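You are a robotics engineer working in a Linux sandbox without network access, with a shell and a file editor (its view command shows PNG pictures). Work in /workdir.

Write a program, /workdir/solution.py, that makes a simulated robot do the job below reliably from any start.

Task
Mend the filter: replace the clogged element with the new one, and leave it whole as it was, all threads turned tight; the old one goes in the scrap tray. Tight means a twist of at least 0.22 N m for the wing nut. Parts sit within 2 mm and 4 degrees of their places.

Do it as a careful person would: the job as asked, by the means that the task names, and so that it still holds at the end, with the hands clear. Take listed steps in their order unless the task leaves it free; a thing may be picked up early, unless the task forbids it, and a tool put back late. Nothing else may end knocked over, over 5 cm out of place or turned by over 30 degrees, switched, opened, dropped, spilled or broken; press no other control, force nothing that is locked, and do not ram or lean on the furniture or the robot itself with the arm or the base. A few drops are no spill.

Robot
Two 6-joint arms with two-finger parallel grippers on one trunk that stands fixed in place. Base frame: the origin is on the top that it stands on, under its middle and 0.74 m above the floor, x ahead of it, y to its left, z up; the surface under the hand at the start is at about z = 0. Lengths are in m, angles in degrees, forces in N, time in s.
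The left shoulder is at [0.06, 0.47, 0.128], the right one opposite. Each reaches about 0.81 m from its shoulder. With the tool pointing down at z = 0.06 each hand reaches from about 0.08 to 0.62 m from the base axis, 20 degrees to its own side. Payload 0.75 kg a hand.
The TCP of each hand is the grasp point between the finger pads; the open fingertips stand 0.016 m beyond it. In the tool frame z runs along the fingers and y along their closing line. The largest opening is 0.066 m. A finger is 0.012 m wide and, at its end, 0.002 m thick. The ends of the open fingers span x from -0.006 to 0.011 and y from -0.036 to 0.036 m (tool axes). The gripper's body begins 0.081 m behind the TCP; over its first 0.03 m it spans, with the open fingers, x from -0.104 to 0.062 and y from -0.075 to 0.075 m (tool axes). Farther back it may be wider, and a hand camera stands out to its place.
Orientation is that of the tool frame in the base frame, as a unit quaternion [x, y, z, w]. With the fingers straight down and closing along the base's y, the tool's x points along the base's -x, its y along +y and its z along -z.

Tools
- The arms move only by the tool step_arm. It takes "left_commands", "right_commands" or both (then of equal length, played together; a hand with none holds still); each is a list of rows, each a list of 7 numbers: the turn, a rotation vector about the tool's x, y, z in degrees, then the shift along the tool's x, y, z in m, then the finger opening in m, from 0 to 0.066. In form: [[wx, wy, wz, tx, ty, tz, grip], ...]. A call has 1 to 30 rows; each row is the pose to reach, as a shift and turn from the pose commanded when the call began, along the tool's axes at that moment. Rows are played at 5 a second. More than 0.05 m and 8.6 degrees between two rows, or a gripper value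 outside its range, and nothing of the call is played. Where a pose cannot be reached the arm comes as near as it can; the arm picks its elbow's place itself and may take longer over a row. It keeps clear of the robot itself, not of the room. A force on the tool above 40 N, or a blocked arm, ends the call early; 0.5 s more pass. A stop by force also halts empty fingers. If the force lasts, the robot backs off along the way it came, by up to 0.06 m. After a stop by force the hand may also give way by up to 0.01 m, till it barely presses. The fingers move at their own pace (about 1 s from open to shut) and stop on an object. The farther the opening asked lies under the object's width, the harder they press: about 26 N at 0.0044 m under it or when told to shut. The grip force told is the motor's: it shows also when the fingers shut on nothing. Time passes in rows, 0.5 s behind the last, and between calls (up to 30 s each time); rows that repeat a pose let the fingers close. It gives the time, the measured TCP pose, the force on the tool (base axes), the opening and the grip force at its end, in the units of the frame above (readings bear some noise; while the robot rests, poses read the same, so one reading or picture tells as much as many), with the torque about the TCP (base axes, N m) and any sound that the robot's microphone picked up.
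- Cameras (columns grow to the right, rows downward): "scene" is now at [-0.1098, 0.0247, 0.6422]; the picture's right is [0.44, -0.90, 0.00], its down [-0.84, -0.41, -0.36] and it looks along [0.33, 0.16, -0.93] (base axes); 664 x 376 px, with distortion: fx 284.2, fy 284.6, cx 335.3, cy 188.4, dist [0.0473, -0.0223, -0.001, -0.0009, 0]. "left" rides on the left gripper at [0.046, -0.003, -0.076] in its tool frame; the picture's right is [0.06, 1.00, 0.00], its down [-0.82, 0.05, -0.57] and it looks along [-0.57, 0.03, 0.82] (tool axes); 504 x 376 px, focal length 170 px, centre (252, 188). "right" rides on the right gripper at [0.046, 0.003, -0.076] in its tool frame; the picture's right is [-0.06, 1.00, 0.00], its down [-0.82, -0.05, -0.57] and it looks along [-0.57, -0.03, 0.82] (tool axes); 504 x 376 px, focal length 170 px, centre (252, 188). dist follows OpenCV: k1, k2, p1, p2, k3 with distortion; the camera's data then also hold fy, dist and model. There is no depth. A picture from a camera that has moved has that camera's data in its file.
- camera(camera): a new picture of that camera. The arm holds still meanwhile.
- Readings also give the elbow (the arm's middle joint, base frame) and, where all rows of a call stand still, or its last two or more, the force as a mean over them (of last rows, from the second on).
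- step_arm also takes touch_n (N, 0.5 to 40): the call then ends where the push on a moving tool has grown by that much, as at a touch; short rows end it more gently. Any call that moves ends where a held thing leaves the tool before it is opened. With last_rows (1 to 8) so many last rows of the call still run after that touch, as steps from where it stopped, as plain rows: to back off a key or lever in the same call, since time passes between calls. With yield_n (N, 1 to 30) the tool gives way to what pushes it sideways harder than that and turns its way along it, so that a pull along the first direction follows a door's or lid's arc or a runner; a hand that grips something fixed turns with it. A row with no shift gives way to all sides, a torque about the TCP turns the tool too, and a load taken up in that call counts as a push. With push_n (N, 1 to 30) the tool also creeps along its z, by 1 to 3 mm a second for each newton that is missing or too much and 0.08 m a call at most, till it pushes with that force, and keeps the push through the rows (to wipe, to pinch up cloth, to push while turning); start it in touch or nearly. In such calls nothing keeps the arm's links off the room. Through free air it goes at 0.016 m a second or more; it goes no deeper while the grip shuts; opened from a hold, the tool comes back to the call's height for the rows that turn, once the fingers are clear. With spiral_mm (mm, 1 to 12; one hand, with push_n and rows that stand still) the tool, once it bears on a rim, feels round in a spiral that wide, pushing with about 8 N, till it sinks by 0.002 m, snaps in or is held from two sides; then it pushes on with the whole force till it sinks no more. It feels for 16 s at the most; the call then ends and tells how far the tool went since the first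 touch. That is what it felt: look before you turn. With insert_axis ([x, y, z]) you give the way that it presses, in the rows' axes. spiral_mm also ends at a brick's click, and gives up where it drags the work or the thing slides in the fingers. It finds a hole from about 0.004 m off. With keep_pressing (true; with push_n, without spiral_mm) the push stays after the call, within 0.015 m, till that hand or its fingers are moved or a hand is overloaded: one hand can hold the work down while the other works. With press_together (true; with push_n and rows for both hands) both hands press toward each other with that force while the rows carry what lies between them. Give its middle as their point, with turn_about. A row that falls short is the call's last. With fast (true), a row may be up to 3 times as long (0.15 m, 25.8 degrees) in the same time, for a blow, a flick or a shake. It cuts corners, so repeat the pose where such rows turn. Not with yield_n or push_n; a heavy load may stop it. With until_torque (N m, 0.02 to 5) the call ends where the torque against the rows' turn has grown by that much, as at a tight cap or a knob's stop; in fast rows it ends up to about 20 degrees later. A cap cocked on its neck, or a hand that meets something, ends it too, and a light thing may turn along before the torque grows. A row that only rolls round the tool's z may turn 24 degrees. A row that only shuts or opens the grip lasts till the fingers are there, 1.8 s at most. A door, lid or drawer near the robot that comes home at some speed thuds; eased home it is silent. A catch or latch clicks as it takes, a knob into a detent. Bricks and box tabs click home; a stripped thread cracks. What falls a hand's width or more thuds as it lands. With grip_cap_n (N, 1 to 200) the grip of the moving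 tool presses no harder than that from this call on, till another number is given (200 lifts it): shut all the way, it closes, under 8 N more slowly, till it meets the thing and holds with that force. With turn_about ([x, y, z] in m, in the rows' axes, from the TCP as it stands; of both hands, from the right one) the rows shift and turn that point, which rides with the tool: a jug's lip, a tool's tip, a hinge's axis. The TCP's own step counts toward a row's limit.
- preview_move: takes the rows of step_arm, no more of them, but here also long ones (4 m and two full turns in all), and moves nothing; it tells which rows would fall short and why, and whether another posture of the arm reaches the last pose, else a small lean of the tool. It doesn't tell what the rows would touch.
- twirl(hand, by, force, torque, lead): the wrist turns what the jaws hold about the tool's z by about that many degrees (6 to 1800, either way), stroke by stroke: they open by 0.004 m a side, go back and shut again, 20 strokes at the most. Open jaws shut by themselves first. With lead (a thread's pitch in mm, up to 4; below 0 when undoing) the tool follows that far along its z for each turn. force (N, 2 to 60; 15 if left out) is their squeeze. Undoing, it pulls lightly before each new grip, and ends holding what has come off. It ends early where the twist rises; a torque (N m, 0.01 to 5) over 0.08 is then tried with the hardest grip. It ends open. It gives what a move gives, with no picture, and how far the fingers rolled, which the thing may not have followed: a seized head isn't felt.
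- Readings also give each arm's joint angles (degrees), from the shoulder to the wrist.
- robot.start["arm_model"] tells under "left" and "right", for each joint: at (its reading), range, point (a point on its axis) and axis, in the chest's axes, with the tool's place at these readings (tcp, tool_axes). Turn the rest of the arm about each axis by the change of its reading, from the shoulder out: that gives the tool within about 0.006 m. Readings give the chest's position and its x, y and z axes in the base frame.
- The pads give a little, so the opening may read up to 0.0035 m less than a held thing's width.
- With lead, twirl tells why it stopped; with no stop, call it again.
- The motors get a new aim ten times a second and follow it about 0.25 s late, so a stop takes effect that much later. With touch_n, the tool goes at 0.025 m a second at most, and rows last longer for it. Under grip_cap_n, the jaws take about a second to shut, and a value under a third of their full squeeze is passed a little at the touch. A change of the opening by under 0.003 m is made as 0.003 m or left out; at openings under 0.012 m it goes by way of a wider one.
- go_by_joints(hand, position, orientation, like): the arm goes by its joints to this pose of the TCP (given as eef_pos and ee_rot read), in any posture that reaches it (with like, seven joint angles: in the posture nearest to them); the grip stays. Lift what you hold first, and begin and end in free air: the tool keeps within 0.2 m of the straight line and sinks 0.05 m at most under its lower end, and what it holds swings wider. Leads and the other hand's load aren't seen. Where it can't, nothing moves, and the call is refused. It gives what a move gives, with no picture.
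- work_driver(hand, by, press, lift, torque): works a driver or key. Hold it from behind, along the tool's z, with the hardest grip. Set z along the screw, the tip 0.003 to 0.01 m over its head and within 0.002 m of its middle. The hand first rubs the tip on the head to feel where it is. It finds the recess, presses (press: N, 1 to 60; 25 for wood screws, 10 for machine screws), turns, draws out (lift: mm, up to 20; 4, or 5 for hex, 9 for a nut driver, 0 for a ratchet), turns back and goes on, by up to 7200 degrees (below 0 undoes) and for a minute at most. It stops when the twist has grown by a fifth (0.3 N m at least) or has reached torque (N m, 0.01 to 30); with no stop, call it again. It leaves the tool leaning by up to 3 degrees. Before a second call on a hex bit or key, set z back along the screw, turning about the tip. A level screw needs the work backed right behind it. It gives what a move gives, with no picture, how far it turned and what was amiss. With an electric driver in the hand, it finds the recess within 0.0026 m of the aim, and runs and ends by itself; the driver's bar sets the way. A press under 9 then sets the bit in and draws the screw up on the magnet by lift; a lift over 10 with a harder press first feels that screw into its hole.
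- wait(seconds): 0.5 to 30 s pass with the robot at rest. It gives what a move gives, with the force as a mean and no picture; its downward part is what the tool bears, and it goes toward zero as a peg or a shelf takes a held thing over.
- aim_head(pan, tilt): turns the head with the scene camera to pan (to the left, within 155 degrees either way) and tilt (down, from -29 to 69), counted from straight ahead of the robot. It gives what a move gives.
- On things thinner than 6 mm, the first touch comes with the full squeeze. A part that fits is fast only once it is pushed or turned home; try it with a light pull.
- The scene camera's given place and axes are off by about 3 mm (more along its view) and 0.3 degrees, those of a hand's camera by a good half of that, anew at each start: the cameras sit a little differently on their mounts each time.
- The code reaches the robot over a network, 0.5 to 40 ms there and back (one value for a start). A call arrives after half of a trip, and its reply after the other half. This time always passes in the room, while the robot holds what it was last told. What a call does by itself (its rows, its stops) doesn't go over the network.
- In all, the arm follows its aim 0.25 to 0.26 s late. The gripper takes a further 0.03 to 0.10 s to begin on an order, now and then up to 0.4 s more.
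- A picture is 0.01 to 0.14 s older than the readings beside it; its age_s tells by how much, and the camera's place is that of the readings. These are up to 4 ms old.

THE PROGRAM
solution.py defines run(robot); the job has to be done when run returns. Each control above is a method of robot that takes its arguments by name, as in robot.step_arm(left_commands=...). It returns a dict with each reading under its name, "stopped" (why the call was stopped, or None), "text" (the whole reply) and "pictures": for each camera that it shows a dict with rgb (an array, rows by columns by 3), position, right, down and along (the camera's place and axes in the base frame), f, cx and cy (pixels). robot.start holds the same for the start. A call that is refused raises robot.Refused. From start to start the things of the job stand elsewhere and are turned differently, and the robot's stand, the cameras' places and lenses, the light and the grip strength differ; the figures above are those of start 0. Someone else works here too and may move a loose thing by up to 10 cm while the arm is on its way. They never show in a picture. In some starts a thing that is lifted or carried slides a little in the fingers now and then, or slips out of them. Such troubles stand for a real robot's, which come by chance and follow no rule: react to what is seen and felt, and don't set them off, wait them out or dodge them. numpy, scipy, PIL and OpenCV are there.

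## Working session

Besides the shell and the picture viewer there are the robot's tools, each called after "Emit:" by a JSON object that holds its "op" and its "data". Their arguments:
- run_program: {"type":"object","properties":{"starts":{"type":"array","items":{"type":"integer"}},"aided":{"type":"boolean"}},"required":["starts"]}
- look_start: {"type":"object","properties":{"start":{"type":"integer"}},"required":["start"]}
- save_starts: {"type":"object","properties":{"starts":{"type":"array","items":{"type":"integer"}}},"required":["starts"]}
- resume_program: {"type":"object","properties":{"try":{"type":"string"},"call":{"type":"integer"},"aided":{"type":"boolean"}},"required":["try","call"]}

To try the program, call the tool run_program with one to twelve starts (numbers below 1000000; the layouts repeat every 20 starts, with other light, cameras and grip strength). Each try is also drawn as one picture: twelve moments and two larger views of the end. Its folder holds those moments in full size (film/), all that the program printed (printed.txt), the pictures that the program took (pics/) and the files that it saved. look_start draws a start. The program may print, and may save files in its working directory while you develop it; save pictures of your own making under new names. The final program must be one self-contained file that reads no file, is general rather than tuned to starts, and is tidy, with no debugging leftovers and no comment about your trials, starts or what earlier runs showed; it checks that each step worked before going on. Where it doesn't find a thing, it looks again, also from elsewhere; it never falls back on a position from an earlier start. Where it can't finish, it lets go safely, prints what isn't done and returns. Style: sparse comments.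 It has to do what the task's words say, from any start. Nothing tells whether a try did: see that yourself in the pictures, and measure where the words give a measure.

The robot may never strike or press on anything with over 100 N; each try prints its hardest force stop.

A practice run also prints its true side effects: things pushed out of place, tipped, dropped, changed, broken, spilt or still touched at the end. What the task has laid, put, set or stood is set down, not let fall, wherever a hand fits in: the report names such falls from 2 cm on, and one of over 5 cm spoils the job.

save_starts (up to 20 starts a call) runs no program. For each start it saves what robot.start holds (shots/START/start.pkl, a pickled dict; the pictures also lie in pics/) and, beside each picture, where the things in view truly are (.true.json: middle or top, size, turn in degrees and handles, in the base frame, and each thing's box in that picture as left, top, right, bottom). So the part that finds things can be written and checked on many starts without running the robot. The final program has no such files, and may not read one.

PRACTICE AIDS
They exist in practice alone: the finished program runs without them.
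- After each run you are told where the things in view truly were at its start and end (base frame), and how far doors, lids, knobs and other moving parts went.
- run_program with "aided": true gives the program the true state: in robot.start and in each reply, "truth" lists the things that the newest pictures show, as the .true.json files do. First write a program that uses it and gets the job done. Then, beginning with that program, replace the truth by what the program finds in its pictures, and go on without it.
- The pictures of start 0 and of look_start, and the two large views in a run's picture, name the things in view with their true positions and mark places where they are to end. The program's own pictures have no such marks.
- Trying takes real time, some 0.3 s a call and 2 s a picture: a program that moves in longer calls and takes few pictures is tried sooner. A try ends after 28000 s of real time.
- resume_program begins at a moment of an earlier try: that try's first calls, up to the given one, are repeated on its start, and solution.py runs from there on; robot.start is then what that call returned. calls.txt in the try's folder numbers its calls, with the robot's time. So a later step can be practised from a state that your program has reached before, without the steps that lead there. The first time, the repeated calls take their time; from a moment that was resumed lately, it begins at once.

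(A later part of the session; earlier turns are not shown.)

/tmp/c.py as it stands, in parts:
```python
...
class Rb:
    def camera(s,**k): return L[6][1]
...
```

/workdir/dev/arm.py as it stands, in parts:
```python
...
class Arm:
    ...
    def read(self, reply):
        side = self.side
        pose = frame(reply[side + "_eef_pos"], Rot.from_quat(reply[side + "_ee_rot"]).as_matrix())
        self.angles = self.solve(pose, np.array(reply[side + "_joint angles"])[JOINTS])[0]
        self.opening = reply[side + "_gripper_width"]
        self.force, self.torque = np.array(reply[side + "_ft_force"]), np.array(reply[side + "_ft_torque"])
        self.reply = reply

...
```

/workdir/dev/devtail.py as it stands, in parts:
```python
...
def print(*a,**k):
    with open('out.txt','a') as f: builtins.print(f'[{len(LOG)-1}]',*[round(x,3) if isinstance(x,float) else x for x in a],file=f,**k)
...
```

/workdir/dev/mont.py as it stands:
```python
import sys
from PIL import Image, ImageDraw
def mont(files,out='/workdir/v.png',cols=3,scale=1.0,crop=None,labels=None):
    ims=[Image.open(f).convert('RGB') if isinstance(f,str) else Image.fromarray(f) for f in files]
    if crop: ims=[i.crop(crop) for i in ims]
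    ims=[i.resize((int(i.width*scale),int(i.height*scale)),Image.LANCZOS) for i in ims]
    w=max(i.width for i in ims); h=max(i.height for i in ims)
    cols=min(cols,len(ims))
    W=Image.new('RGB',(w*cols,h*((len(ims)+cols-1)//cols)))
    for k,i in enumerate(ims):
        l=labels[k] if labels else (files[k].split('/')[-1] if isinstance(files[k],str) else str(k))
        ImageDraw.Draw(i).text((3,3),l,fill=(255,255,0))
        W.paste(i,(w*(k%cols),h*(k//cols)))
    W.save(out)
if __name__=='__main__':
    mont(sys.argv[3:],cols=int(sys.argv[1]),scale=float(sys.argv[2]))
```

```bash
cd /workdir && sed -n 248,395p runs/070_start1402/calls.txt | cut -c1-170 | awk '{printf "%s | ", $0; if (NR%4==0) print ""}'; ls runs/070_start1402/pics | grep right.png | sed -n '36,100p' | tr '\n' ' '; cat dev/job.py | grep -v "# DEV"  | sed -n 760,830p
```

```text
248 426.6 s step_arm | 249 429.3 s step_arm | 250 429.4 s camera | 251 437.3 s step_arm | 
252 440.8 s step_arm | 253 441.5 s go_by_joints | 254 442.6 s step_arm | 255 445.2 s step_arm | 
256 445.9 s step_arm | 257 450.2 s step_arm | 258 450.2 s camera | 259 462.6 s step_arm | 
260 462.6 s camera | 261 470.0 s camera | 262 474.1 s step_arm | 263 474.1 s camera | 
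264 477.5 s step_arm | 265 477.5 s camera | 266 482.1 s step_arm | 267 483.4 s step_arm | 
268 487.9 s step_arm | 269 489.2 s step_arm | 270 492.0 s step_arm | 271 494.7 s step_arm | 
272 494.7 s camera | 273 504.6 s step_arm | 274 504.6 s camera | 275 524.9 s step_arm | 
276 524.9 s camera | 277 532.3 s camera | 278 539.1 s step_arm | 279 541.0 s step_arm | 
280 541.0 s camera | 281 562.6 s step_arm | 282 562.6 s camera | 283 594.6 s step_arm | 
284 595.7 s step_arm | 285 597.9 s step_arm | 286 599.0 s step_arm | 287 600.7 s step_arm | 
288 603.4 s step_arm | 289 603.4 s camera | 290 611.5 s step_arm | 291 612.2 s go_by_joints | 
292 613.7 s step_arm | 293 616.3 s step_arm | 294 617.0 s step_arm | 295 622.7 s step_arm | 
296 622.7 s camera | 297 634.2 s step_arm | 298 634.2 s camera | 299 640.7 s camera | 
300 644.1 s step_arm | 301 644.1 s camera | 302 647.6 s step_arm | 303 647.6 s camera | 
304 654.5 s step_arm | 305 656.5 s step_arm | 306 657.7 s step_arm | 307 658.8 s step_arm | 
308 660.4 s step_arm | 309 663.2 s step_arm | 310 663.9 s go_by_joints | 311 665.0 s step_arm | 
312 666.5 s step_arm | 313 667.2 s step_arm | 314 670.6 s step_arm | 315 670.6 s camera | 
316 681.1 s step_arm | 317 681.1 s camera | 318 699.1 s step_arm | 319 699.1 s camera | 
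320 705.5 s camera | 321 710.1 s step_arm | 322 710.1 s camera | 323 713.8 s step_arm | 
324 713.8 s camera | 325 721.2 s step_arm | 326 723.6 s step_arm | 327 725.2 s step_arm | 
328 727.7 s step_arm | 329 728.4 s go_by_joints | 330 729.5 s step_arm | 331 731.2 s step_arm | 
332 732.0 s step_arm | 333 738.0 s step_arm | 334 738.0 s camera | 335 752.9 s camera | 
336 756.9 s step_arm | 337 756.9 s camera | 338 760.4 s step_arm | 339 760.4 s camera | 
340 763.6 s step_arm | 341 765.6 s step_arm | 342 766.8 s step_arm | 343 767.9 s step_arm | 
344 769.0 s step_arm | 345 771.7 s step_arm | 346 775.1 s step_arm | 347 775.1 s camera | 
348 777.3 s step_arm | 349 778.4 s step_arm | 350 779.5 s step_arm | 351 780.6 s step_arm | 
352 781.7 s step_arm | 353 782.9 s step_arm | 354 784.0 s step_arm | 355 786.1 s step_arm | 
356 788.8 s step_arm | 357 789.5 s step_arm | 358 790.9 s step_arm | 359 793.4 s step_arm | 
360 793.4 s camera | 361 795.1 s step_arm | 362 796.5 s step_arm | 363 799.8 s step_arm | 
364 800.6 s step_arm | 365 801.9 s step_arm | 366 804.4 s step_arm | 367 805.8 s step_arm | 
368 808.7 s step_arm | 369 809.4 s step_arm | 370 811.8 s step_arm | 371 814.3 s step_arm | 
372 814.3 s camera | 373 815.9 s step_arm | 374 818.5 s step_arm | 375 819.2 s step_arm | 
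376 821.4 s step_arm | 377 823.9 s step_arm | 378 825.4 s step_arm | 379 826.7 s step_arm | 
380 829.6 s step_arm | 381 830.3 s step_arm | 382 831.6 s step_arm | 383 834.2 s step_arm | 
384 834.2 s camera | 385 835.7 s step_arm | 386 838.6 s step_arm | 387 839.3 s step_arm | 
388 841.5 s step_arm | 389 844.0 s step_arm | 390 845.3 s step_arm | 391 849.0 s step_arm | 
392 849.7 s step_arm | 393 851.7 s step_arm | 394 854.3 s step_arm | 395 854.3 s camera | 
256_right.png 267_right.png 275_right.png 277_right.png 294_right.png 297_right.png 300_right.png 302_right.png 309_right.png 312_right.png 315_right.png 319_right.png 322_right.png 337_right.png 339_right.png 342_right.png 344_right.png 356_right.png 359_right.png 361_right.png 364_right.png 366_right.png 376_right.png 379_right.png 381_right.png 389_right.png 403_right.png 415_right.png 427_right.png 439_right.png 445_right.png 454_right.png 461_right.png 468_right.png 484_right.png                 self.regrip = True
            else:
                hand.set_grip(max(hand.grip, opening_for(hand.opening)))
            hand.leave_limits()
            self.rise(hand)

    def give_up(self):
        for hand in self.hands:
            if hand.load:
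                below = (at_height(hand.pose, z) for z in np.arange(0.01, hand.pose[2, 3], 0.01))
                hand.glide(next((pose for pose in below if hand.posture(pose) is not None), hand.pose), step=0.005, free=False, touch_n=14)
                self.let_go(hand)
            self.rise(hand)
            self.withdraw(hand)

    def undone(self):
        tasks = [f"the {part.name} isn't fitted" for part in self.order if part not in self.stack or self.old in self.stack]
        tasks += ["the wing nut isn't tight"] * (not self.tight) + ["the clogged element isn't in the scrap tray"] * (not self.scrapped)
        return tasks or ["the hands may not be clear"]


def run(robot):
    job = Job(robot)
    troubles = in_a_row = 0
    for _ in range(150):
        try:
            if in_a_row:
                job.back_off()
            if not job.step():
                print("The filter is mended and the clogged element is in the scrap tray.")
                return
            in_a_row = 0
        except (Trouble, robot.Refused) as trouble:
            print(f"Trouble: {trouble}.")
            troubles, in_a_row = troubles + 1, in_a_row + 1
            job.failures = [*job.failures, trouble] if isinstance(trouble, Stuck) else []
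            if troubles > 24 or in_a_row > 6:
                break
    try:
        job.give_up()
    except (Trouble, robot.Refused) as trouble:
        print(f"Trouble: {trouble}.")
    print(f"Not done: {'; '.join(job.undone())}.")
```

```bash
cd /workdir && P=runs/070_start1402/pics; python3 dev/mont.py 4 0.7 $P/256_right.png $P/267_right.png $P/275_right.png $P/277_right.png $P/294_right.png $P/297_right.png $P/300_right.png $P/302_right.png $P/309_right.png $P/312_right.png $P/315_right.png $P/319_right.png $P/322_right.png $P/337_right.png $P/339_right.png $P/342_right.png $P/344_right.png $P/356_right.png $P/359_right.png $P/361_right.png $P/364_right.png $P/366_right.png $P/376_right.png $P/379_right.png $P/381_right.png $P/389_right.png; grep -c camera runs/070_start1402/calls.txt; ls $P | grep -v json | wc -l; sed -n 195,250p runs/070_start1402/calls.txt | cut -c1-170 | awk '{printf "%s | ", $0; if (NR%4==0) print ""}'
```

```text
90
93
195 322.9 s go_by_joints | 196 324.9 s step_arm | 197 325.6 s go_by_joints | 198 326.3 s step_arm | 
199 327.6 s step_arm | 200 329.6 s step_arm | 201 329.6 s camera | 202 331.6 s step_arm | 
203 331.6 s camera | 204 335.1 s step_arm | 205 335.1 s camera | 206 337.2 s step_arm | 
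207 337.2 s camera | 208 339.8 s step_arm | 209 340.9 s step_arm | 210 342.1 s step_arm | 
211 344.2 s step_arm | 212 344.9 s go_by_joints | 213 345.8 s step_arm | 214 347.9 s step_arm | 
215 348.6 s step_arm | 216 351.0 s step_arm | 217 351.0 s camera | 218 361.0 s camera | 
219 366.5 s step_arm | 220 366.6 s camera | 221 370.0 s step_arm | 222 370.1 s camera | 
223 377.5 s step_arm | 224 378.6 s step_arm | 225 380.1 s step_arm | 226 382.7 s step_arm | 
227 383.9 s step_arm | 228 385.5 s step_arm | 229 388.2 s step_arm | 230 388.2 s camera | 
231 395.8 s step_arm | 232 395.8 s camera | 233 398.7 s step_arm | 234 399.4 s step_arm | 
235 401.4 s step_arm | 236 404.1 s step_arm | 237 404.1 s camera | 238 410.9 s step_arm | 
239 412.2 s step_arm | 240 412.2 s camera | 241 415.3 s step_arm | 242 415.3 s camera | 
243 419.4 s step_arm | 244 420.5 s step_arm | 245 422.8 s step_arm | 246 423.9 s step_arm | 
247 425.0 s step_arm | 248 426.6 s step_arm | 249 429.3 s step_arm | 250 429.4 s camera | 
```

View /workdir/v.png

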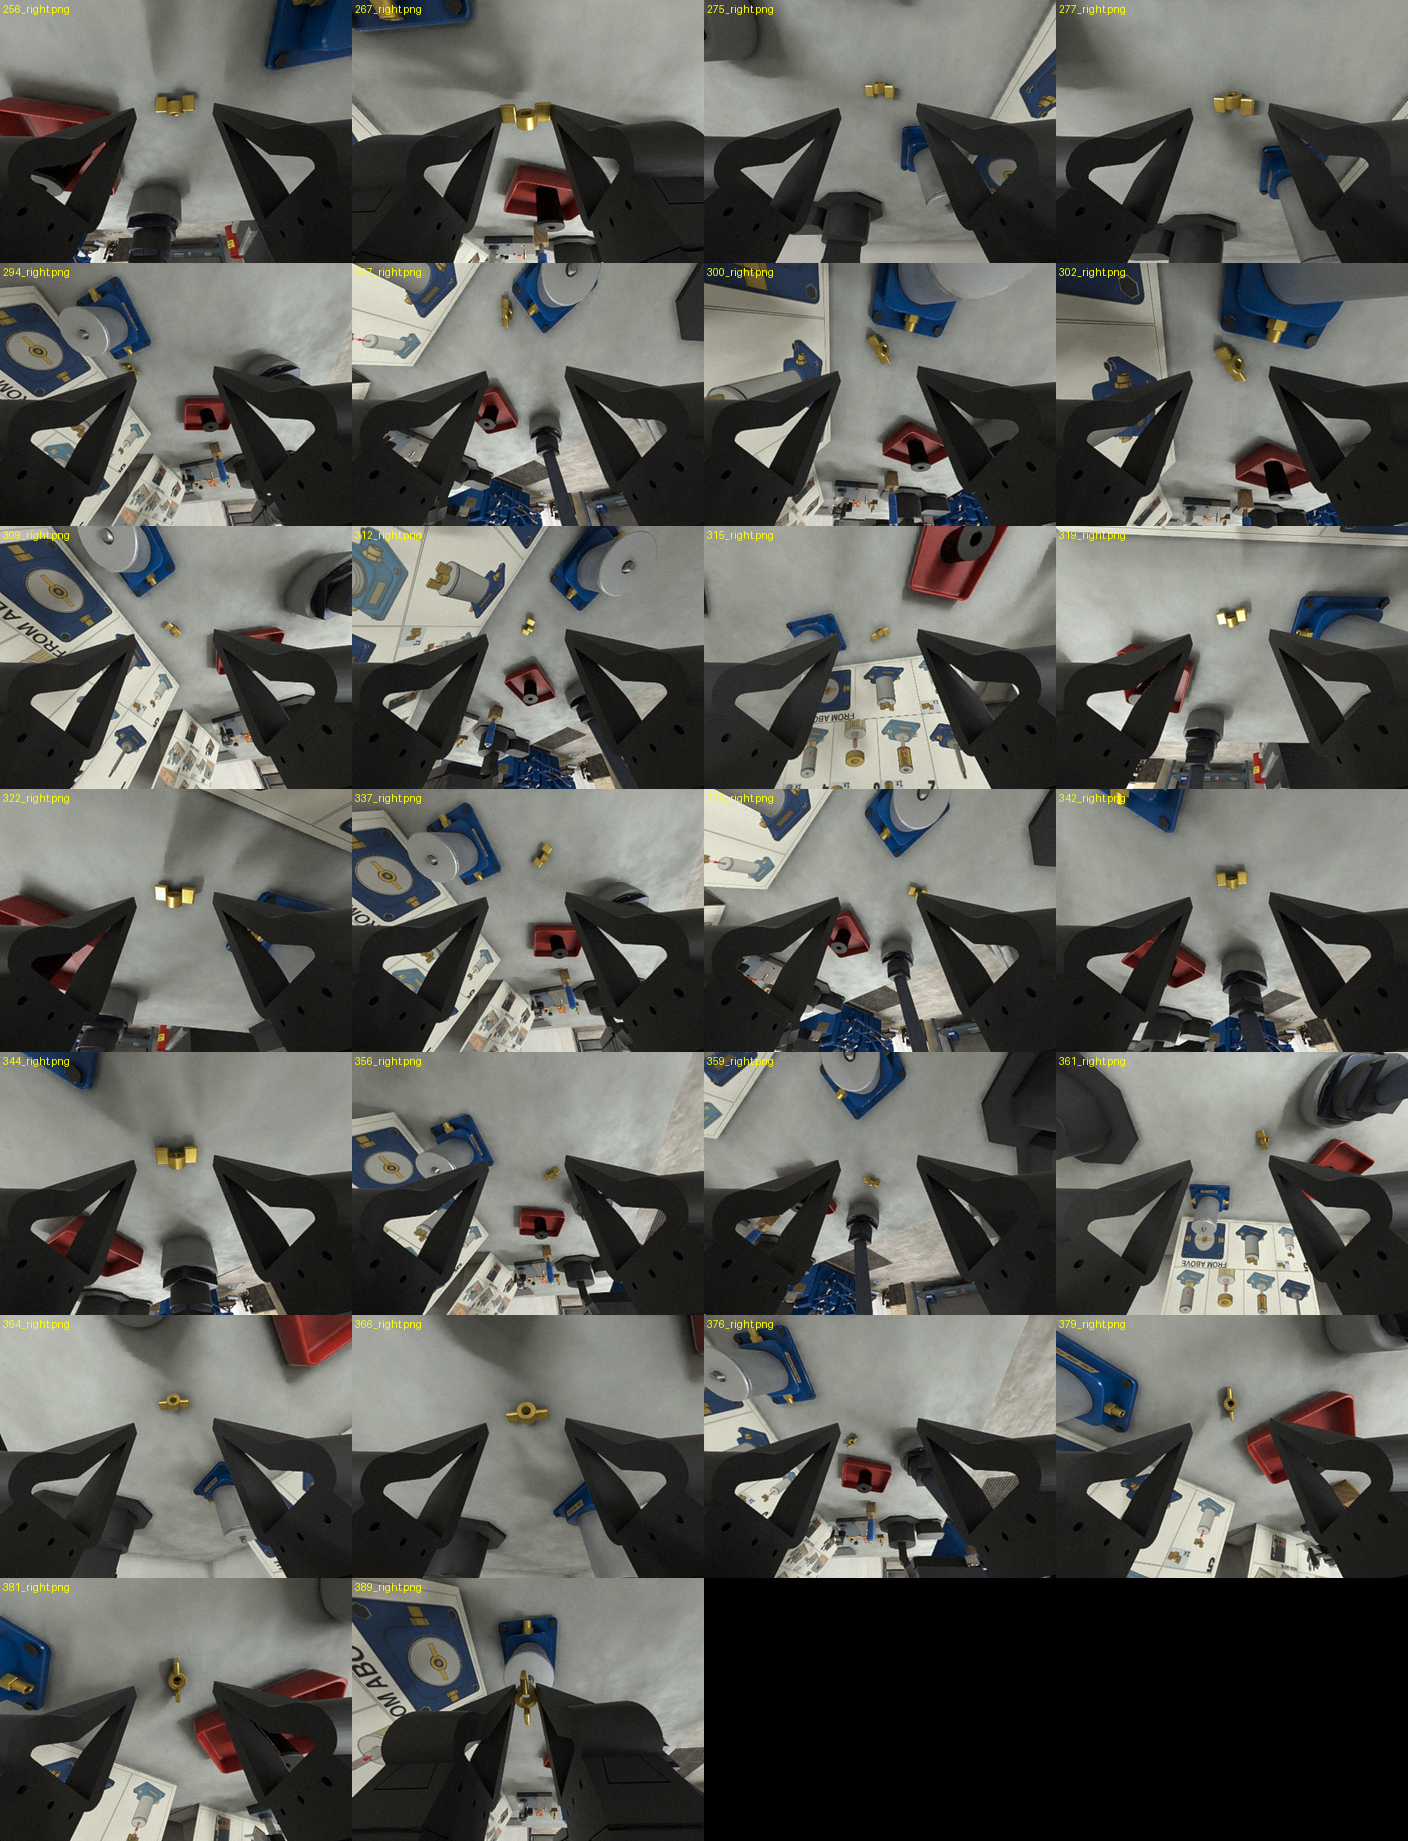

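```bash
cd /workdir && cat mk && cat dev/e11.py && cat o && ./mk e11
```

```text
#!/bin/bash
cd /workdir; cat dev/core.py dev/models.py dev/arm.py dev/job.py dev/devtail.py dev/$1.py > solution.py; python3 -m py_compile solution.py
def main(robot):
    work(robot,Job(robot))
#!/bin/bash
# o RUN [pattern]
d=/workdir/runs/$1; [ -z "$1" -o "$1" = . ] && d=$(/workdir/last)
if [ -n "$2" ]; then grep -E "$2" $d/out.txt; else grep -v "survey\|  sight\|calib\|^\[[0-9]*\] ==\|as much as was asked" $d/out.txt; fi | sed -E "s/'size': \[[^]]*\],?//; s/'box': \[[^]]*\],?//; s/'name': '[a-z ]*',//; s/(\.[0-9]{3})[0-9]+/\1/g; s/ +/ /g; s/np.float64//g; s/array//g" | cut -c1-${W:-150}
```

Emit:
{"op": "run_program", "data": {"starts": [1402]}}

```text
start 1402: the program ran to its end; ended at 536 s after 312 calls; force stops 0; side effects: none; picture: runs/071_start1402/film.png
truly, at the start (base frame, m): new element middle [0.099, -0.188, 0.028], turned 12.0 degrees; filter cover middle [0.26, -0.22, 0.067], turned -90.0 degrees; wing nut middle [0.26, -0.22, 0.116], turned -90.0 degrees; scrap tray top [0.155, 0.072, 0.004], turned -112.0 degrees; probe leaflet middle [0.519, 0.44, 0.133], turned -90.0 degrees; swing arm middle [0.323, 0.347, 0.08], turned to 80.0 degrees (shut 0.0, open 80.0); probe slide middle [0.309, 0.332, 0.079], slid to 0.0 (shut 0.0, open 0.042); copper test workpiece middle [0.26, 0.63, 0.008], turned -90.0 degrees; gauging probe middle [0.17, 0.27, 0.066], turned -90.0 degrees; filter leaflet middle [0.454, -0.111, 0.133], turned -92.0 degrees
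truly, at the end (base frame, m): filter cover middle [0.261, -0.22, 0.067], turned -87.0 degrees; wing nut middle [0.26, -0.22, 0.116], turned -75.0 degrees; clogged element middle [0.157, 0.077, 0.032], turned -92.0 degrees; scrap tray top [0.155, 0.072, 0.004], turned -112.0 degrees; swing arm middle [0.323, 0.347, 0.08], turned to 80.0 degrees (shut 0.0, open 80.0); probe slide middle [0.309, 0.332, 0.079], slid to 0.0 (shut 0.0, open 0.042); gauging probe middle [0.17, 0.27, 0.066], turned -90.0 degrees; probe leaflet middle [0.519, 0.44, 0.133], turned -90.0 degrees; copper test workpiece middle [0.26, 0.63, 0.008], turned -90.0 degrees
truly, parts that move: swing arm turns from 0 (shut) to 80 (open) degrees: 80 at the start, 80 to 80 on the way, 80 at the end; probe slide slides from 0 (shut) to 42 (open) mm: 0 at the start, 0 to 0 on the way, 0 at the end
```

```bash
cd /workdir && ./mkfinal && python3 - <<'EOF'
import glob,os,re
calls=[l.split() for l in open('runs/070_start1402/calls.txt')]
pics=sorted(os.path.basename(p) for p in glob.glob('runs/070_start1402/pics/*.png') if not os.path.basename(p).startswith('000'))
k=0; out=[]
for c in calls:
    s=f"{c[0]}:{c[1]}"
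    if c[3]=='camera':
        s+=f" [{pics[k][:-4]}]"; k+=1
    elif c[3]!='step_arm': s+=" "+c[3].upper()
    if 80<int(c[0])<350: out.append(s)
print(' | '.join(out))
EOF
```

```text
81:130.2 | 82:131.5 | 83:134.1 | 84:135.4 | 85:137.9 | 86:141.0 | 87:142.9 | 88:143.0 [108_scene] | 89:146.9 | 90:146.9 [110_right] | 91:149.7 | 92:150.4 | 93:152.4 | 94:155.1 | 95:158.1 | 96:158.1 [117_right] | 97:159.3 | 98:162.3 | 99:163.7 | 100:166.8 | 101:168.4 | 102:168.4 [124_scene] | 103:172.1 | 104:172.1 [126_right] | 105:175.1 | 106:175.8 GO_BY_JOINTS | 107:176.6 | 108:177.5 | 109:180.0 | 110:183.0 | 111:183.0 [134_right] | 112:185.6 | 113:186.9 | 114:189.1 | 115:191.0 | 116:191.0 [140_scene] | 117:195.7 | 118:195.7 [142_right] | 119:198.4 | 120:199.1 | 121:200.6 | 122:203.4 | 123:203.4 [148_scene] | 124:206.9 | 125:206.9 [150_right] | 126:208.1 | 127:211.5 | 128:212.7 | 129:213.8 | 130:215.4 | 131:218.3 | 132:220.0 | 133:220.1 [159_scene] | 134:224.9 | 135:226.4 | 136:226.5 [162_right] | 137:230.4 | 138:231.1 | 139:232.5 | 140:234.7 | 141:234.7 [168_scene] | 142:239.2 | 143:239.2 [170_right] | 144:241.2 | 145:241.2 [172_right] | 146:242.4 | 147:244.8 | 148:245.9 | 149:248.4 | 150:251.2 | 151:251.2 [179_right] | 152:253.4 | 153:255.3 | 154:259.8 | 155:260.6 | 156:262.5 | 157:264.4 | 158:264.5 [187_right] | 159:266.5 | 160:266.5 [189_scene] | 161:270.8 | 162:270.8 [191_right] | 163:272.6 | 164:272.7 [193_right] | 165:274.0 | 166:275.1 | 167:276.8 | 168:277.9 | 169:280.6 | 170:283.8 | 171:283.8 [201_right] | 172:285.9 | 173:288.1 | 174:290.4 | 175:291.1 | 176:293.3 | 177:295.0 | 178:295.0 [208_right] | 179:297.0 | 180:297.0 [211_scene] | 181:300.3 | 182:300.3 [213_right] | 183:302.2 | 184:302.2 [215_right] | 185:303.6 | 186:306.1 | 187:307.5 | 188:310.0 | 189:312.5 | 190:312.6 [221_right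] | 191:314.7 | 192:315.8 | 193:320.6 | 194:322.1 | 195:322.9 GO_BY_JOINTS | 196:324.9 | 197:325.6 GO_BY_JOINTS | 198:326.3 | 199:327.6 | 200:329.6 | 201:329.6 [233_right] | 202:331.6 | 203:331.6 [236_scene] | 204:335.1 | 205:335.1 [238_right] | 206:337.2 | 207:337.2 [240_right] | 208:339.8 | 209:340.9 | 210:342.1 | 211:344.2 | 212:344.9 GO_BY_JOINTS | 213:345.8 | 214:347.9 | 215:348.6 | 216:351.0 | 217:351.0 [251_right] | 218:361.0 [252_scene] | 219:366.5 | 220:366.6 [254_right] | 221:370.0 | 222:370.1 [256_right] | 223:377.5 | 224:378.6 | 225:380.1 | 226:382.7 | 227:383.9 | 228:385.5 | 229:388.2 | 230:388.2 [265_scene] | 231:395.8 | 232:395.8 [267_right] | 233:398.7 | 234:399.4 | 235:401.4 | 236:404.1 | 237:404.1 [272_scene] | 238:410.9 | 239:412.2 | 240:412.2 [275_right] | 241:415.3 | 242:415.3 [277_right] | 243:419.4 | 244:420.5 | 245:422.8 | 246:423.9 | 247:425.0 | 248:426.6 | 249:429.3 | 250:429.4 [286_scene] | 251:437.3 | 252:440.8 | 253:441.5 GO_BY_JOINTS | 254:442.6 | 255:445.2 | 256:445.9 | 257:450.2 | 258:450.2 [294_right] | 259:462.6 | 260:462.6 [297_right] | 261:470.0 [298_scene] | 262:474.1 | 263:474.1 [300_right] | 264:477.5 | 265:477.5 [302_right] | 266:482.1 | 267:483.4 | 268:487.9 | 269:489.2 | 270:492.0 | 271:494.7 | 272:494.7 [309_right] | 273:504.6 | 274:504.6 [312_right] | 275:524.9 | 276:524.9 [315_right] | 277:532.3 [316_scene] | 278:539.1 | 279:541.0 | 280:541.0 [319_right] | 281:562.6 | 282:562.6 [322_right] | 283:594.6 | 284:595.7 | 285:597.9 | 286:599.0 | 287:600.7 | 288:603.4 | 289:603.4 [330_scene] | 290:611.5 | 291:612.2 GO_BY_JOINTS | 292:613.7 | 293:616.3 | 294:617.0 | 295:622.7 | 296:622.7 [337_right] | 297:634.2 | 298:634.2 [339_right] | 299:640.7 [340_scene] | 300:644.1 | 301:644.1 [342_right] | 302:647.6 | 303:647.6 [344_right] | 304:654.5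 | 305:656.5 | 306:657.7 | 307:658.8 | 308:660.4 | 309:663.2 | 310:663.9 GO_BY_JOINTS | 311:665.0 | 312:666.5 | 313:667.2 | 314:670.6 | 315:670.6 [356_right] | 316:681.1 | 317:681.1 [359_right] | 318:699.1 | 319:699.1 [361_right] | 320:705.5 [362_scene] | 321:710.1 | 322:710.1 [364_right] | 323:713.8 | 324:713.8 [366_right] | 325:721.2 | 326:723.6 | 327:725.2 | 328:727.7 | 329:728.4 GO_BY_JOINTS | 330:729.5 | 331:731.2 | 332:732.0 | 333:738.0 | 334:738.0 [376_right] | 335:752.9 [377_scene] | 336:756.9 | 337:756.9 [379_right] | 338:760.4 | 339:760.4 [381_right] | 340:763.6 | 341:765.6 | 342:766.8 | 343:767.9 | 344:769.0 | 345:771.7 | 346:775.1 | 347:775.1 [389_right] | 348:777.3 | 349:778.4
```

```bash
cd /workdir && cat > solution.py <<'EOF'
import numpy as np
def show(tag, r):
    print(tag, r.get("right_eef_pos"), r.get("right_ee_rot"), r.get("right_gripper_width"), r.get("right_finger_force"), r.get("stopped"))
    for t in r.get("truth", []):
        if "nut" in t.get("name", ""):
            print("   ", {k: v for k, v in t.items() if k not in ("box",)})
def run(robot):
    show("start", robot.start)
    show("cam", robot.camera(camera="right"))
EOF
```

```text
(no output)
```

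Emit:
{"op": "resume_program", "data": {"try": "070_start1402", "call": 251, "aided": true}}

```text
start 1402: the program ran to its end; ended at 437 s after 1 calls; force stops 0; side effects: filter nut is still touched; picture: runs/072_start1402/film.png
truly, at the start (base frame, m): new element middle [0.099, -0.188, 0.028], turned 12.0 degrees; filter cover middle [0.26, -0.22, 0.067], turned -90.0 degrees; wing nut middle [0.26, -0.22, 0.116], turned -90.0 degrees; scrap tray top [0.155, 0.072, 0.004], turned -112.0 degrees; probe leaflet middle [0.519, 0.44, 0.133], turned -90.0 degrees; swing arm middle [0.323, 0.347, 0.08], turned to 80.0 degrees (shut 0.0, open 80.0); probe slide middle [0.309, 0.332, 0.079], slid to 0.0 (shut 0.0, open 0.042); copper test workpiece middle [0.26, 0.63, 0.008], turned -90.0 degrees; gauging probe middle [0.17, 0.27, 0.066], turned -90.0 degrees; filter leaflet middle [0.454, -0.111, 0.133], turned -92.0 degrees
truly, at the end (base frame, m): filter cover middle [0.26, -0.22, 0.067], turned -90.0 degrees; wing nut middle [0.186, -0.098, 0.202], turned -158.0 degrees; clogged element middle [0.157, 0.074, 0.032], turned -91.0 degrees; scrap tray top [0.155, 0.072, 0.004], turned -112.0 degrees; swing arm middle [0.323, 0.347, 0.08], turned to 80.0 degrees (shut 0.0, open 80.0); probe slide middle [0.309, 0.332, 0.079], slid to 0.0 (shut 0.0, open 0.042); scrap tray middle [0.155, 0.072, 0.015], turned -112.0 degrees; filter leaflet middle [0.454, -0.111, 0.133], turned -92.0 degrees; gauging probe middle [0.17, 0.27, 0.066], turned -90.0 degrees; probe leaflet middle [0.519, 0.44, 0.133], turned -90.0 degrees; copper test workpiece middle [0.26, 0.63, 0.008], turned -90.0 degrees
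truly, parts that move: swing arm turns from 0 (shut) to 80 (open) degrees: 80 at the start, 80 to 80 on the way, 80 at the end; probe slide slides from 0 (shut) to 42 (open) mm: 0 at the start, 0 to 0 on the way, 0 at the end
start [0.1867, -0.1025, 0.2102] [0.724, -0.619, -0.224, -0.207] 0.0403 29.7 None
    {'name': 'wing nut', 'centre': [0.186, -0.098, 0.202], 'size': [0.042, 0.018, 0.02], 'yaw': -158.0, 'tilt': 34, 'foot_top_z': [0.186, 0.218]}
cam None None None None None
    {'name': 'wing nut', 'centre': [0.186, -0.098, 0.202], 'size': [0.042, 0.018, 0.02], 'yaw': -158.0, 'tilt': 34, 'foot_top_z': [0.186, 0.218]}
```

Emit:
{"op": "resume_program", "data": {"try": "070_start1402", "call": 288, "aided": true}}

```text
start 1402: the program ran to its end; ended at 604 s after 1 calls; force stops 0; side effects: none; picture: runs/073_start1402/film.png
truly, at the start (base frame, m): new element middle [0.099, -0.188, 0.028], turned 12.0 degrees; filter cover middle [0.26, -0.22, 0.067], turned -90.0 degrees; wing nut middle [0.26, -0.22, 0.116], turned -90.0 degrees; scrap tray top [0.155, 0.072, 0.004], turned -112.0 degrees; probe leaflet middle [0.519, 0.44, 0.133], turned -90.0 degrees; swing arm middle [0.323, 0.347, 0.08], turned to 80.0 degrees (shut 0.0, open 80.0); probe slide middle [0.309, 0.332, 0.079], slid to 0.0 (shut 0.0, open 0.042); copper test workpiece middle [0.26, 0.63, 0.008], turned -90.0 degrees; gauging probe middle [0.17, 0.27, 0.066], turned -90.0 degrees; filter leaflet middle [0.454, -0.111, 0.133], turned -92.0 degrees
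truly, at the end (base frame, m): filter cover middle [0.26, -0.22, 0.067], turned -90.0 degrees; wing nut middle [0.196, -0.093, 0.01], turned -102.0 degrees; clogged element middle [0.157, 0.074, 0.032], turned -91.0 degrees; scrap tray top [0.155, 0.072, 0.004], turned -112.0 degrees; filter leaflet middle [0.454, -0.111, 0.133], turned -92.0 degrees; swing arm middle [0.323, 0.347, 0.08], turned to 80.0 degrees (shut 0.0, open 80.0); probe slide middle [0.309, 0.332, 0.079], slid to 0.0 (shut 0.0, open 0.042); scrap tray middle [0.155, 0.072, 0.015], turned -112.0 degrees; gauging probe middle [0.17, 0.27, 0.066], turned -90.0 degrees; probe leaflet middle [0.519, 0.44, 0.133], turned -90.0 degrees; copper test workpiece middle [0.26, 0.63, 0.008], turned -90.0 degrees
truly, parts that move: swing arm turns from 0 (shut) to 80 (open) degrees: 80 at the start, 80 to 80 on the way, 80 at the end; probe slide slides from 0 (shut) to 42 (open) mm: 0 at the start, 0 to 0 on the way, 0 at the end
start [0.2858, -0.0707, 0.2147] [0.979, 0.119, -0.163, 0.032] 0.0 22.4 None
    {'name': 'wing nut', 'centre': [0.196, -0.093, 0.01], 'size': [0.042, 0.018, 0.02], 'yaw': -102.0, 'tilt': 0, 'foot_top_z': [0.0, 0.02]}
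cam None None None None None
    {'name': 'wing nut', 'centre': [0.196, -0.093, 0.01], 'size': [0.042, 0.018, 0.02], 'yaw': -102.0, 'tilt': 0, 'foot_top_z': [0.0, 0.02]}
```

Emit:
{"op": "resume_program", "data": {"try": "070_start1402", "call": 308, "aided": true}}

```text
start 1402: the program ran to its end; ended at 660 s after 1 calls; force stops 0; side effects: none; picture: runs/074_start1402/film.png
truly, at the start (base frame, m): new element middle [0.099, -0.188, 0.028], turned 12.0 degrees; filter cover middle [0.26, -0.22, 0.067], turned -90.0 degrees; wing nut middle [0.26, -0.22, 0.116], turned -90.0 degrees; scrap tray top [0.155, 0.072, 0.004], turned -112.0 degrees; probe leaflet middle [0.519, 0.44, 0.133], turned -90.0 degrees; swing arm middle [0.323, 0.347, 0.08], turned to 80.0 degrees (shut 0.0, open 80.0); probe slide middle [0.309, 0.332, 0.079], slid to 0.0 (shut 0.0, open 0.042); copper test workpiece middle [0.26, 0.63, 0.008], turned -90.0 degrees; gauging probe middle [0.17, 0.27, 0.066], turned -90.0 degrees; filter leaflet middle [0.454, -0.111, 0.133], turned -92.0 degrees
truly, at the end (base frame, m): filter cover middle [0.26, -0.22, 0.067], turned -90.0 degrees; wing nut middle [0.196, -0.093, 0.01], turned -102.0 degrees; clogged element middle [0.157, 0.074, 0.032], turned -91.0 degrees; scrap tray top [0.155, 0.072, 0.004], turned -112.0 degrees; scrap tray middle [0.155, 0.072, 0.015], turned -112.0 degrees; swing arm middle [0.323, 0.347, 0.08], turned to 80.0 degrees (shut 0.0, open 80.0); probe slide middle [0.309, 0.332, 0.079], slid to 0.0 (shut 0.0, open 0.042); gauging probe middle [0.17, 0.27, 0.066], turned -90.0 degrees; probe leaflet middle [0.519, 0.44, 0.133], turned -90.0 degrees; filter leaflet middle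 [0.454, -0.111, 0.133], turned -92.0 degrees; copper test workpiece middle [0.26, 0.63, 0.008], turned -90.0 degrees
truly, parts that move: swing arm turns from 0 (shut) to 80 (open) degrees: 80 at the start, 80 to 80 on the way, 80 at the end; probe slide slides from 0 (shut) to 42 (open) mm: 0 at the start, 0 to 0 on the way, 0 at the end
start [0.1293, -0.1632, 0.02] [0.831, -0.437, -0.309, -0.154] 0.0 21.9 None
    {'name': 'wing nut', 'centre': [0.196, -0.093, 0.01], 'size': [0.042, 0.018, 0.02], 'yaw': -102.0, 'tilt': 0, 'foot_top_z': [0.0, 0.02]}
cam None None None None None
    {'name': 'wing nut', 'centre': [0.196, -0.093, 0.01], 'size': [0.042, 0.018, 0.02], 'yaw': -102.0, 'tilt': 0, 'foot_top_z': [0.0, 0.02]}
```

Emit:
{"op": "resume_program", "data": {"try": "070_start1402", "call": 327, "aided": true}}

```text
start 1402: the program ran to its end; ended at 725 s after 1 calls; force stops 0; side effects: none; picture: runs/075_start1402/film.png
truly, at the start (base frame, m): new element middle [0.099, -0.188, 0.028], turned 12.0 degrees; filter cover middle [0.26, -0.22, 0.067], turned -90.0 degrees; wing nut middle [0.26, -0.22, 0.116], turned -90.0 degrees; scrap tray top [0.155, 0.072, 0.004], turned -112.0 degrees; probe leaflet middle [0.519, 0.44, 0.133], turned -90.0 degrees; swing arm middle [0.323, 0.347, 0.08], turned to 80.0 degrees (shut 0.0, open 80.0); probe slide middle [0.309, 0.332, 0.079], slid to 0.0 (shut 0.0, open 0.042); copper test workpiece middle [0.26, 0.63, 0.008], turned -90.0 degrees; gauging probe middle [0.17, 0.27, 0.066], turned -90.0 degrees; filter leaflet middle [0.454, -0.111, 0.133], turned -92.0 degrees
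truly, at the end (base frame, m): filter cover middle [0.26, -0.22, 0.067], turned -90.0 degrees; wing nut middle [0.196, -0.093, 0.01], turned -102.0 degrees; clogged element middle [0.157, 0.074, 0.032], turned -91.0 degrees; scrap tray top [0.155, 0.072, 0.004], turned -112.0 degrees; scrap tray middle [0.155, 0.072, 0.015], turned -112.0 degrees; swing arm middle [0.323, 0.347, 0.08], turned to 80.0 degrees (shut 0.0, open 80.0); probe slide middle [0.309, 0.332, 0.079], slid to 0.0 (shut 0.0, open 0.042); gauging probe middle [0.17, 0.27, 0.066], turned -90.0 degrees; probe leaflet middle [0.519, 0.44, 0.133], turned -90.0 degrees; copper test workpiece middle [0.26, 0.63, 0.008], turned -90.0 degrees; filter leaflet middle [0.454, -0.111, 0.133], turned -92.0 degrees
truly, parts that move: swing arm turns from 0 (shut) to 80 (open) degrees: 80 at the start, 80 to 80 on the way, 80 at the end; probe slide slides from 0 (shut) to 42 (open) mm: 0 at the start, 0 to 0 on the way, 0 at the end
start [0.0833, -0.103, 0.0198] [0.502, 0.826, 0.136, -0.217] 0.0 20.5 None
    {'name': 'wing nut', 'centre': [0.196, -0.093, 0.01], 'size': [0.042, 0.018, 0.02], 'yaw': -102.0, 'tilt': 0, 'foot_top_z': [0.0, 0.02]}
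cam None None None None None
    {'name': 'wing nut', 'centre': [0.196, -0.093, 0.01], 'size': [0.042, 0.018, 0.02], 'yaw': -102.0, 'tilt': 0, 'foot_top_z': [0.0, 0.02]}
```

```bash
cd /workdir && ./mkfinal; ls -d runs/07[2-5]*; python3 dev/mont.py 2 1.3 $(for d in runs/07[2-5]*; do ls $d/pics/*right.png | tail -1; done)
```

```text
runs/072_start1402
runs/073_start1402
runs/074_start1402
runs/075_start1402
```

View /workdir/v.png

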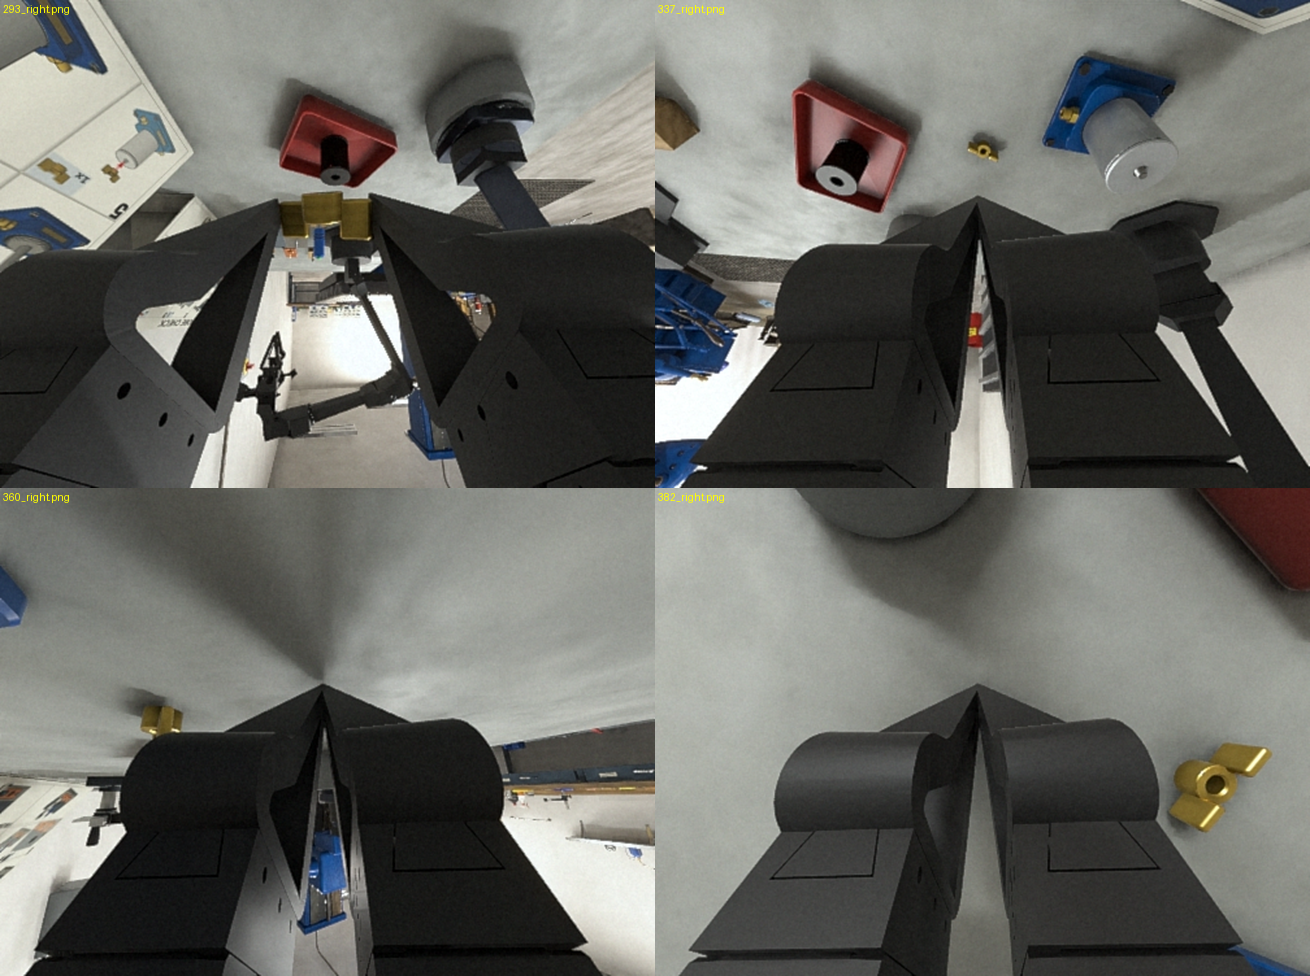

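```bash
cd /workdir && python3 - <<'EOF'
import glob,re,collections,os
rows=collections.defaultdict(list)
n=0
for d in sorted(glob.glob('runs/0*_start*')):
    run=int(d[5:8])
    if run<25: continue
    txt=''
    for f in ('out.txt','printed.txt'):
        if os.path.exists(d+'/'+f):
            t=open(d+'/'+f).read()
            if len(t)>len(txt): txt=t
    n+=1
    c=collections.Counter(re.findall(r'the ([a-z ]+) slipped out',txt))
    for k,v in c.items(): rows[k].append((d[5:].replace('_start',':'),v))
print(n)
for k,v in rows.items(): print(k,v)
EOF
```

```text
203
new element [('026:108', 2), ('026:200', 1), ('026:205', 1), ('026:206', 1), ('026:209', 1)]
cover [('026:108', 1), ('026:204', 3), ('026:207', 1), ('030:316', 1), ('033:426', 1), ('034:509', 1), ('045:733', 1), ('046:802', 1), ('047:907', 1), ('047:916', 1), ('052:1008', 1), ('052:1031', 1), ('062:1313', 1), ('062:1316', 2), ('063:1313', 2), ('070:1404', 2), ('070:1407', 1), ('070:1410', 1), ('071:1402', 1)]
clogged element [('026:201', 1), ('026:205', 1), ('026:210', 1)]
collar [('026:206', 1), ('026:209', 1), ('030:304', 2), ('030:312', 1), ('031:306', 1), ('033:426', 1), ('034:512', 1), ('045:707', 1), ('045:733', 1), ('046:806', 1), ('046:823', 1), ('047:909', 1), ('047:916', 1), ('052:1014', 1), ('052:1031', 1), ('059:1201', 1), ('059:1207', 1), ('059:1211', 1), ('062:1308', 1)]
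wing nut [('026:207', 2), ('026:209', 1), ('030:315', 1), ('040:605', 1), ('040:613', 1), ('040:619', 3), ('040:630', 1), ('045:716', 1), ('046:802', 1), ('052:1014', 4), ('059:1201', 3), ('060:1201', 1), ('062:1319', 1), ('067:1313', 1), ('070:1402', 5)]
```

```bash
cd /workdir && cat dev/devtail.py | head -120; ls runs/040_start619 runs/059_start1201 runs/052_start1014 | head -40
```

```text
import builtins, pickle, time, traceback
np.set_printoptions(precision=2, suppress=True, linewidth=200)
K=np.array([1000,1000,1000,1,1,1])
LOG=[]
def print(*a,**k):
    with open('out.txt','a') as f: builtins.print(f'[{len(LOG)-1}]',*[round(x,3) if isinstance(x,float) else x for x in a],file=f,**k)
class Spy:
    def __init__(s,r): s._r=r; s.start=r.start; s.Refused=r.Refused; LOG.append(('start',r.start))
    def __getattr__(s,n):
        def f(**k):
            o=getattr(s._r,n)(**k); o['args']=k; LOG.append((n,o))
            if o.get('stopped') : print('   stop:',o['stopped'].replace('stopped in ','').replace('(right hand)','')[:70 if 'as much as was asked' in o['stopped'] else 300])
            for key in o:
                if 'sound' in key or 'heard' in key or 'microphone' in key: print('   sound:',key,o[key])
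            return o
        return f
def truth(name):
    for n,o in LOG[::-1]:
        for t in o.get('truth',[]):
            if t['name']==name and 'centre' in t: return t
def state(job):
    parts=['nut','cover','collar','old','new','tray','filter']
    return dict(things={n:(getattr(job,n).pose,getattr(getattr(job,n),'held',None),getattr(job,n).level,getattr(job,n).fallen) for n in parts},
      stack=[n for p in job.stack for n in parts if getattr(job,n) is p],loose=[n for p in job.loose for n in parts if getattr(job,n) is p],
      rest={k:v for k,v in job.__dict__.items() if k not in parts+['failures','robot','left','right','stack','loose','hands','order']},
      hands={h.side:({k:v for k,v in h.__dict__.items() if k not in('robot','load','reply')},[n for n in parts if getattr(job,n) is h.load]) for h in (job.left,job.right)})
def mark(job,tag):
    print('==',tag,job.right.reply['clock'],time.time()-T0); pickle.dump(state(job),open(f'state_{tag}.pkl','wb'))
def restore(robot,path):
    s=pickle.load(open(path,'rb'))
    real=robot.start; robot.start=pickle.load(open('/workdir/shots/0/start.pkl','rb')); job=Job(robot); robot.start=real
    for n,(p,h,*r) in s['things'].items(): t=getattr(job,n); t.pose=p; t.held=h; t.level,t.fallen=r or (0.,False)
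    job.stack=[getattr(job,n) for n in s['stack']]; job.loose=[getattr(job,n) for n in s['loose'] if n!='tray']; job.__dict__.update(s['rest'])
    for side,(d,load) in s['hands'].items():
        h=getattr(job,side); h.__dict__.update(d); h.load=getattr(job,load[0]) if load else None; h.read(robot.start)
    return job
def run(robot):
    global T0; T0=time.time()
    try: main(Spy(robot))
    except Exception: print(traceback.format_exc())
    finally: pickle.dump(LOG,open('log.pkl','wb'))

runs/040_start619:
calls.txt
film
film.png
log.pkl
out.txt
pics
printed.txt
solution.py
state_00.pkl
state_01t.pkl
state_02t.pkl
state_03t.pkl
state_04.pkl
state_05.pkl
state_06.pkl
state_07.pkl
state_08.pkl
state_09.pkl
state_10.pkl
state_11.pkl
state_12.pkl
state_13.pkl
state_14.pkl
state_15.pkl
state_16.pkl
state_17.pkl
state_18.pkl
state_19.pkl
state_20.pkl

runs/052_start1014:
calls.txt
film
film.png
pics
printed.txt
solution.py

runs/059_start1201:
```

```bash
cd /workdir && grep -n "class Part" -A75 dev/models.py | grep -v "# DEV"; grep -n "NUT_FALLS\|NUT_HULL" -A4 dev/models.py | head -40; grep -n "def nut_edges" -A22 dev/models.py
```

```text
198:class Part(Thing):
199-    """A part of the filter.
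200-
201-    seat is its foot's height on the rod, grip the height above its foot at which the pads hold it,
202-    and falls lists the tilts in which it can come to lie.
203-    """
204-
205-    def __init__(self, name, radius, height, model, colour, coloured, seat, grip, width, falls=([90, 0, 0],), yaws=(0,)):
206-        super().__init__(name, radius, height, model, colour, coloured, yaws)
207-        self.seat, self.grip, self.width, self.falls = seat, grip, width, falls
208-        self.two_way = len(falls) == 1
209-        self.hull = np.vstack([ring(width / 2, z, 36)[:, :3] for z in (0, height)])
210-        self.held = None
211-
212-    @property
213-    def stands(self):
214-        return self.pose[2, 2] > 0.95
215-
216-    def resting(self, axes, spot):
217-        return frame(spot - np.r_[axes[:2, 2] * self.height / 2, (self.hull @ axes[2]).min()], axes)
218-
219-    def attitudes(self):
220-        tilts = [turn(fall) for fall in self.falls] if self.fallen else []
221-        first = heading(self.pose[:, 2]) + 90 if self.fallen else 0
222-        return super().attitudes() + [self.resting(turn([0, 0, first + yaw]) @ tilt, np.zeros(3)) for tilt in tilts
223-                                      for yaw in (self.yaws if tilt[2, 2] < -0.99 else range(0, 180 if self.two_way else 360, 12))]
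224-
225-    def gripped(self, pose, yaw, pitch=0, bank=0):
226-        """The tool pose that holds it in this pose, the fingertips clear of what it rests on."""
227-        height = self.grip if pose[2, 2] > 0.95 else self.height / 2
228-        tool = pointing_down(carry(pose, height * UP), yaw, pitch) @ frame(axes=turn([bank, 0, 0])) @ frame(-0.01 * UP)
229-        tips = carry(tool, both_sides(FINGER_POINTS[:2], self.span(inv(tool) @ pose) + 0.01))
230-        return moved(tool, max(0, carry(pose, self.hull)[:, 2].min() + MM - tips[:, 2].min()) * UP)
231-
232-    def span(self, held):
233-        return np.ptp(self.hull @ held[1, :3])
234-
235-    def lean(self, held):
236-        """The pitch of the fingers at which it stands upright when it is held so."""
237-        return wrapped(-heading([-held[2, 2], held[0, 2]]), 180 if self.two_way else 360)
238-
239-
240-class Cover(Part):
241-    def looks_right(self, pic, fit):
242-        """Its open end is dark inside, its top is not."""
243-        eye = carry(inv(fit.pose), pic.camera[:3, 3])
244-        for z, outward in ((0, -1), (self.height, 1)):
245-            disc = carry(fit.pose, ring(0.02, z, 20)[:, :3])
246-            end = pic.patch(pic.project(disc)) & (pic.clear > 0)
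247-            if outward * unit(eye - z * UP)[2] > 0.25 and end.any():
249-                if (np.median(pic.light[end]) < 0.47) != (z == 0):
250-                    return False
251-                pic = pic if z else pic.without([disc])
252-        return super().looks_right(pic, fit)
253-
254-
255-def places_around(centre, radius, reach):
256-    """Places whose squares of this reach cover a disc."""
257-    steps = np.arange(-np.ceil(radius / reach / 2), np.ceil(radius / reach / 2) + 1) * 2 * reach
258-    return [np.array([centre[0] + x, centre[1] + y, 0]) for x in steps for y in steps if np.hypot(x, y) < radius + reach]
70:NUT_HULL = np.vstack([ring(8.5 * MM, z * MM, 36)[:, :3] for z in (0, 10.8)] + [(CUBE * [20, 2, 9.4] + 9.9 * UP) * MM])
71:NUT_FALLS = [turn_of(turn([tilt, 0, 0]) @ turn([0, 0, roll])) for tilt, roll in ((90, 0), (90, 19), (90, -19), (90, 90), (127, 0), (180, 0))]
72-
73-
74-def base_edges(eye):
75-    plate = PLATE.copy()
90:def nut_edges(eye):
91-    radius, height, rounding = 8.72 * MM, 10.75 * MM, 1.1 * MM
92-    hub = np.vstack([can_outline(eye, radius, 0, height, BRASS, 28), hole_edge(eye, 4.44 * MM, 9.8 * MM, DARK)])
93-    wings = []
94-    for left, right in ((9.3, 18.56), (-18.56, -9.3)):
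95-        low, high = np.array([[left, -1.13, 1.5], [right, 1.13, 18.1]]) * MM
96-        points = np.where(hub[:, 9:] == BRASS, beyond(hub, eye), hub[:, :3])
97-        hub = hub[~behind_box(points, eye, low - 1.6 * rounding, high + 1.6 * rounding)]
98-        wing = rounded(box_outline(eye, low, high, BRASS, 1.7 * MM), eye, rounding)
99-        wings.append(wing[~behind_can(beyond(wing, eye), eye, radius + 0.6 * MM, 0, height)])
100-    return np.vstack([hub, *wings])
101-
102-
103-def collar_edges(eye):
104-    return np.vstack([can_outline(eye, 16.6 * MM, 0, 10.1 * MM, BRASS, 44), hole_edge(eye, 6.54 * MM, 9.6 * MM, ANY)])
105-
106-
107-def element_edges(eye, kind):
108-    foot, pleats, head = cans = np.array([[20.5, 0, 1.5], [20.1, 1.5, 55.3], [20.55, 55.3, 56]]) * MM
109-    curve = np.vstack([can_outline(eye, *foot, ANY, 40), can_outline(eye, *head, ANY, 40), can_sides(eye, *pleats, kind, 40)])
110-    hidden = [behind_can(curve[:, :3], eye, radius - 0.5 * MM, low, high) for radius, low, high in cans]
111-    caps = [band(eye, pleats[0], 4.3 * MM, 51.7 * MM, kind)] if abs(eye[2] - 28 * MM) < 0.8 * norm(eye[:2]) else []
112-    return np.vstack([curve[~np.any(hidden, axis=0)], hole_edge(eye, 6.7 * MM, 55.8 * MM, DARK), *caps])
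```

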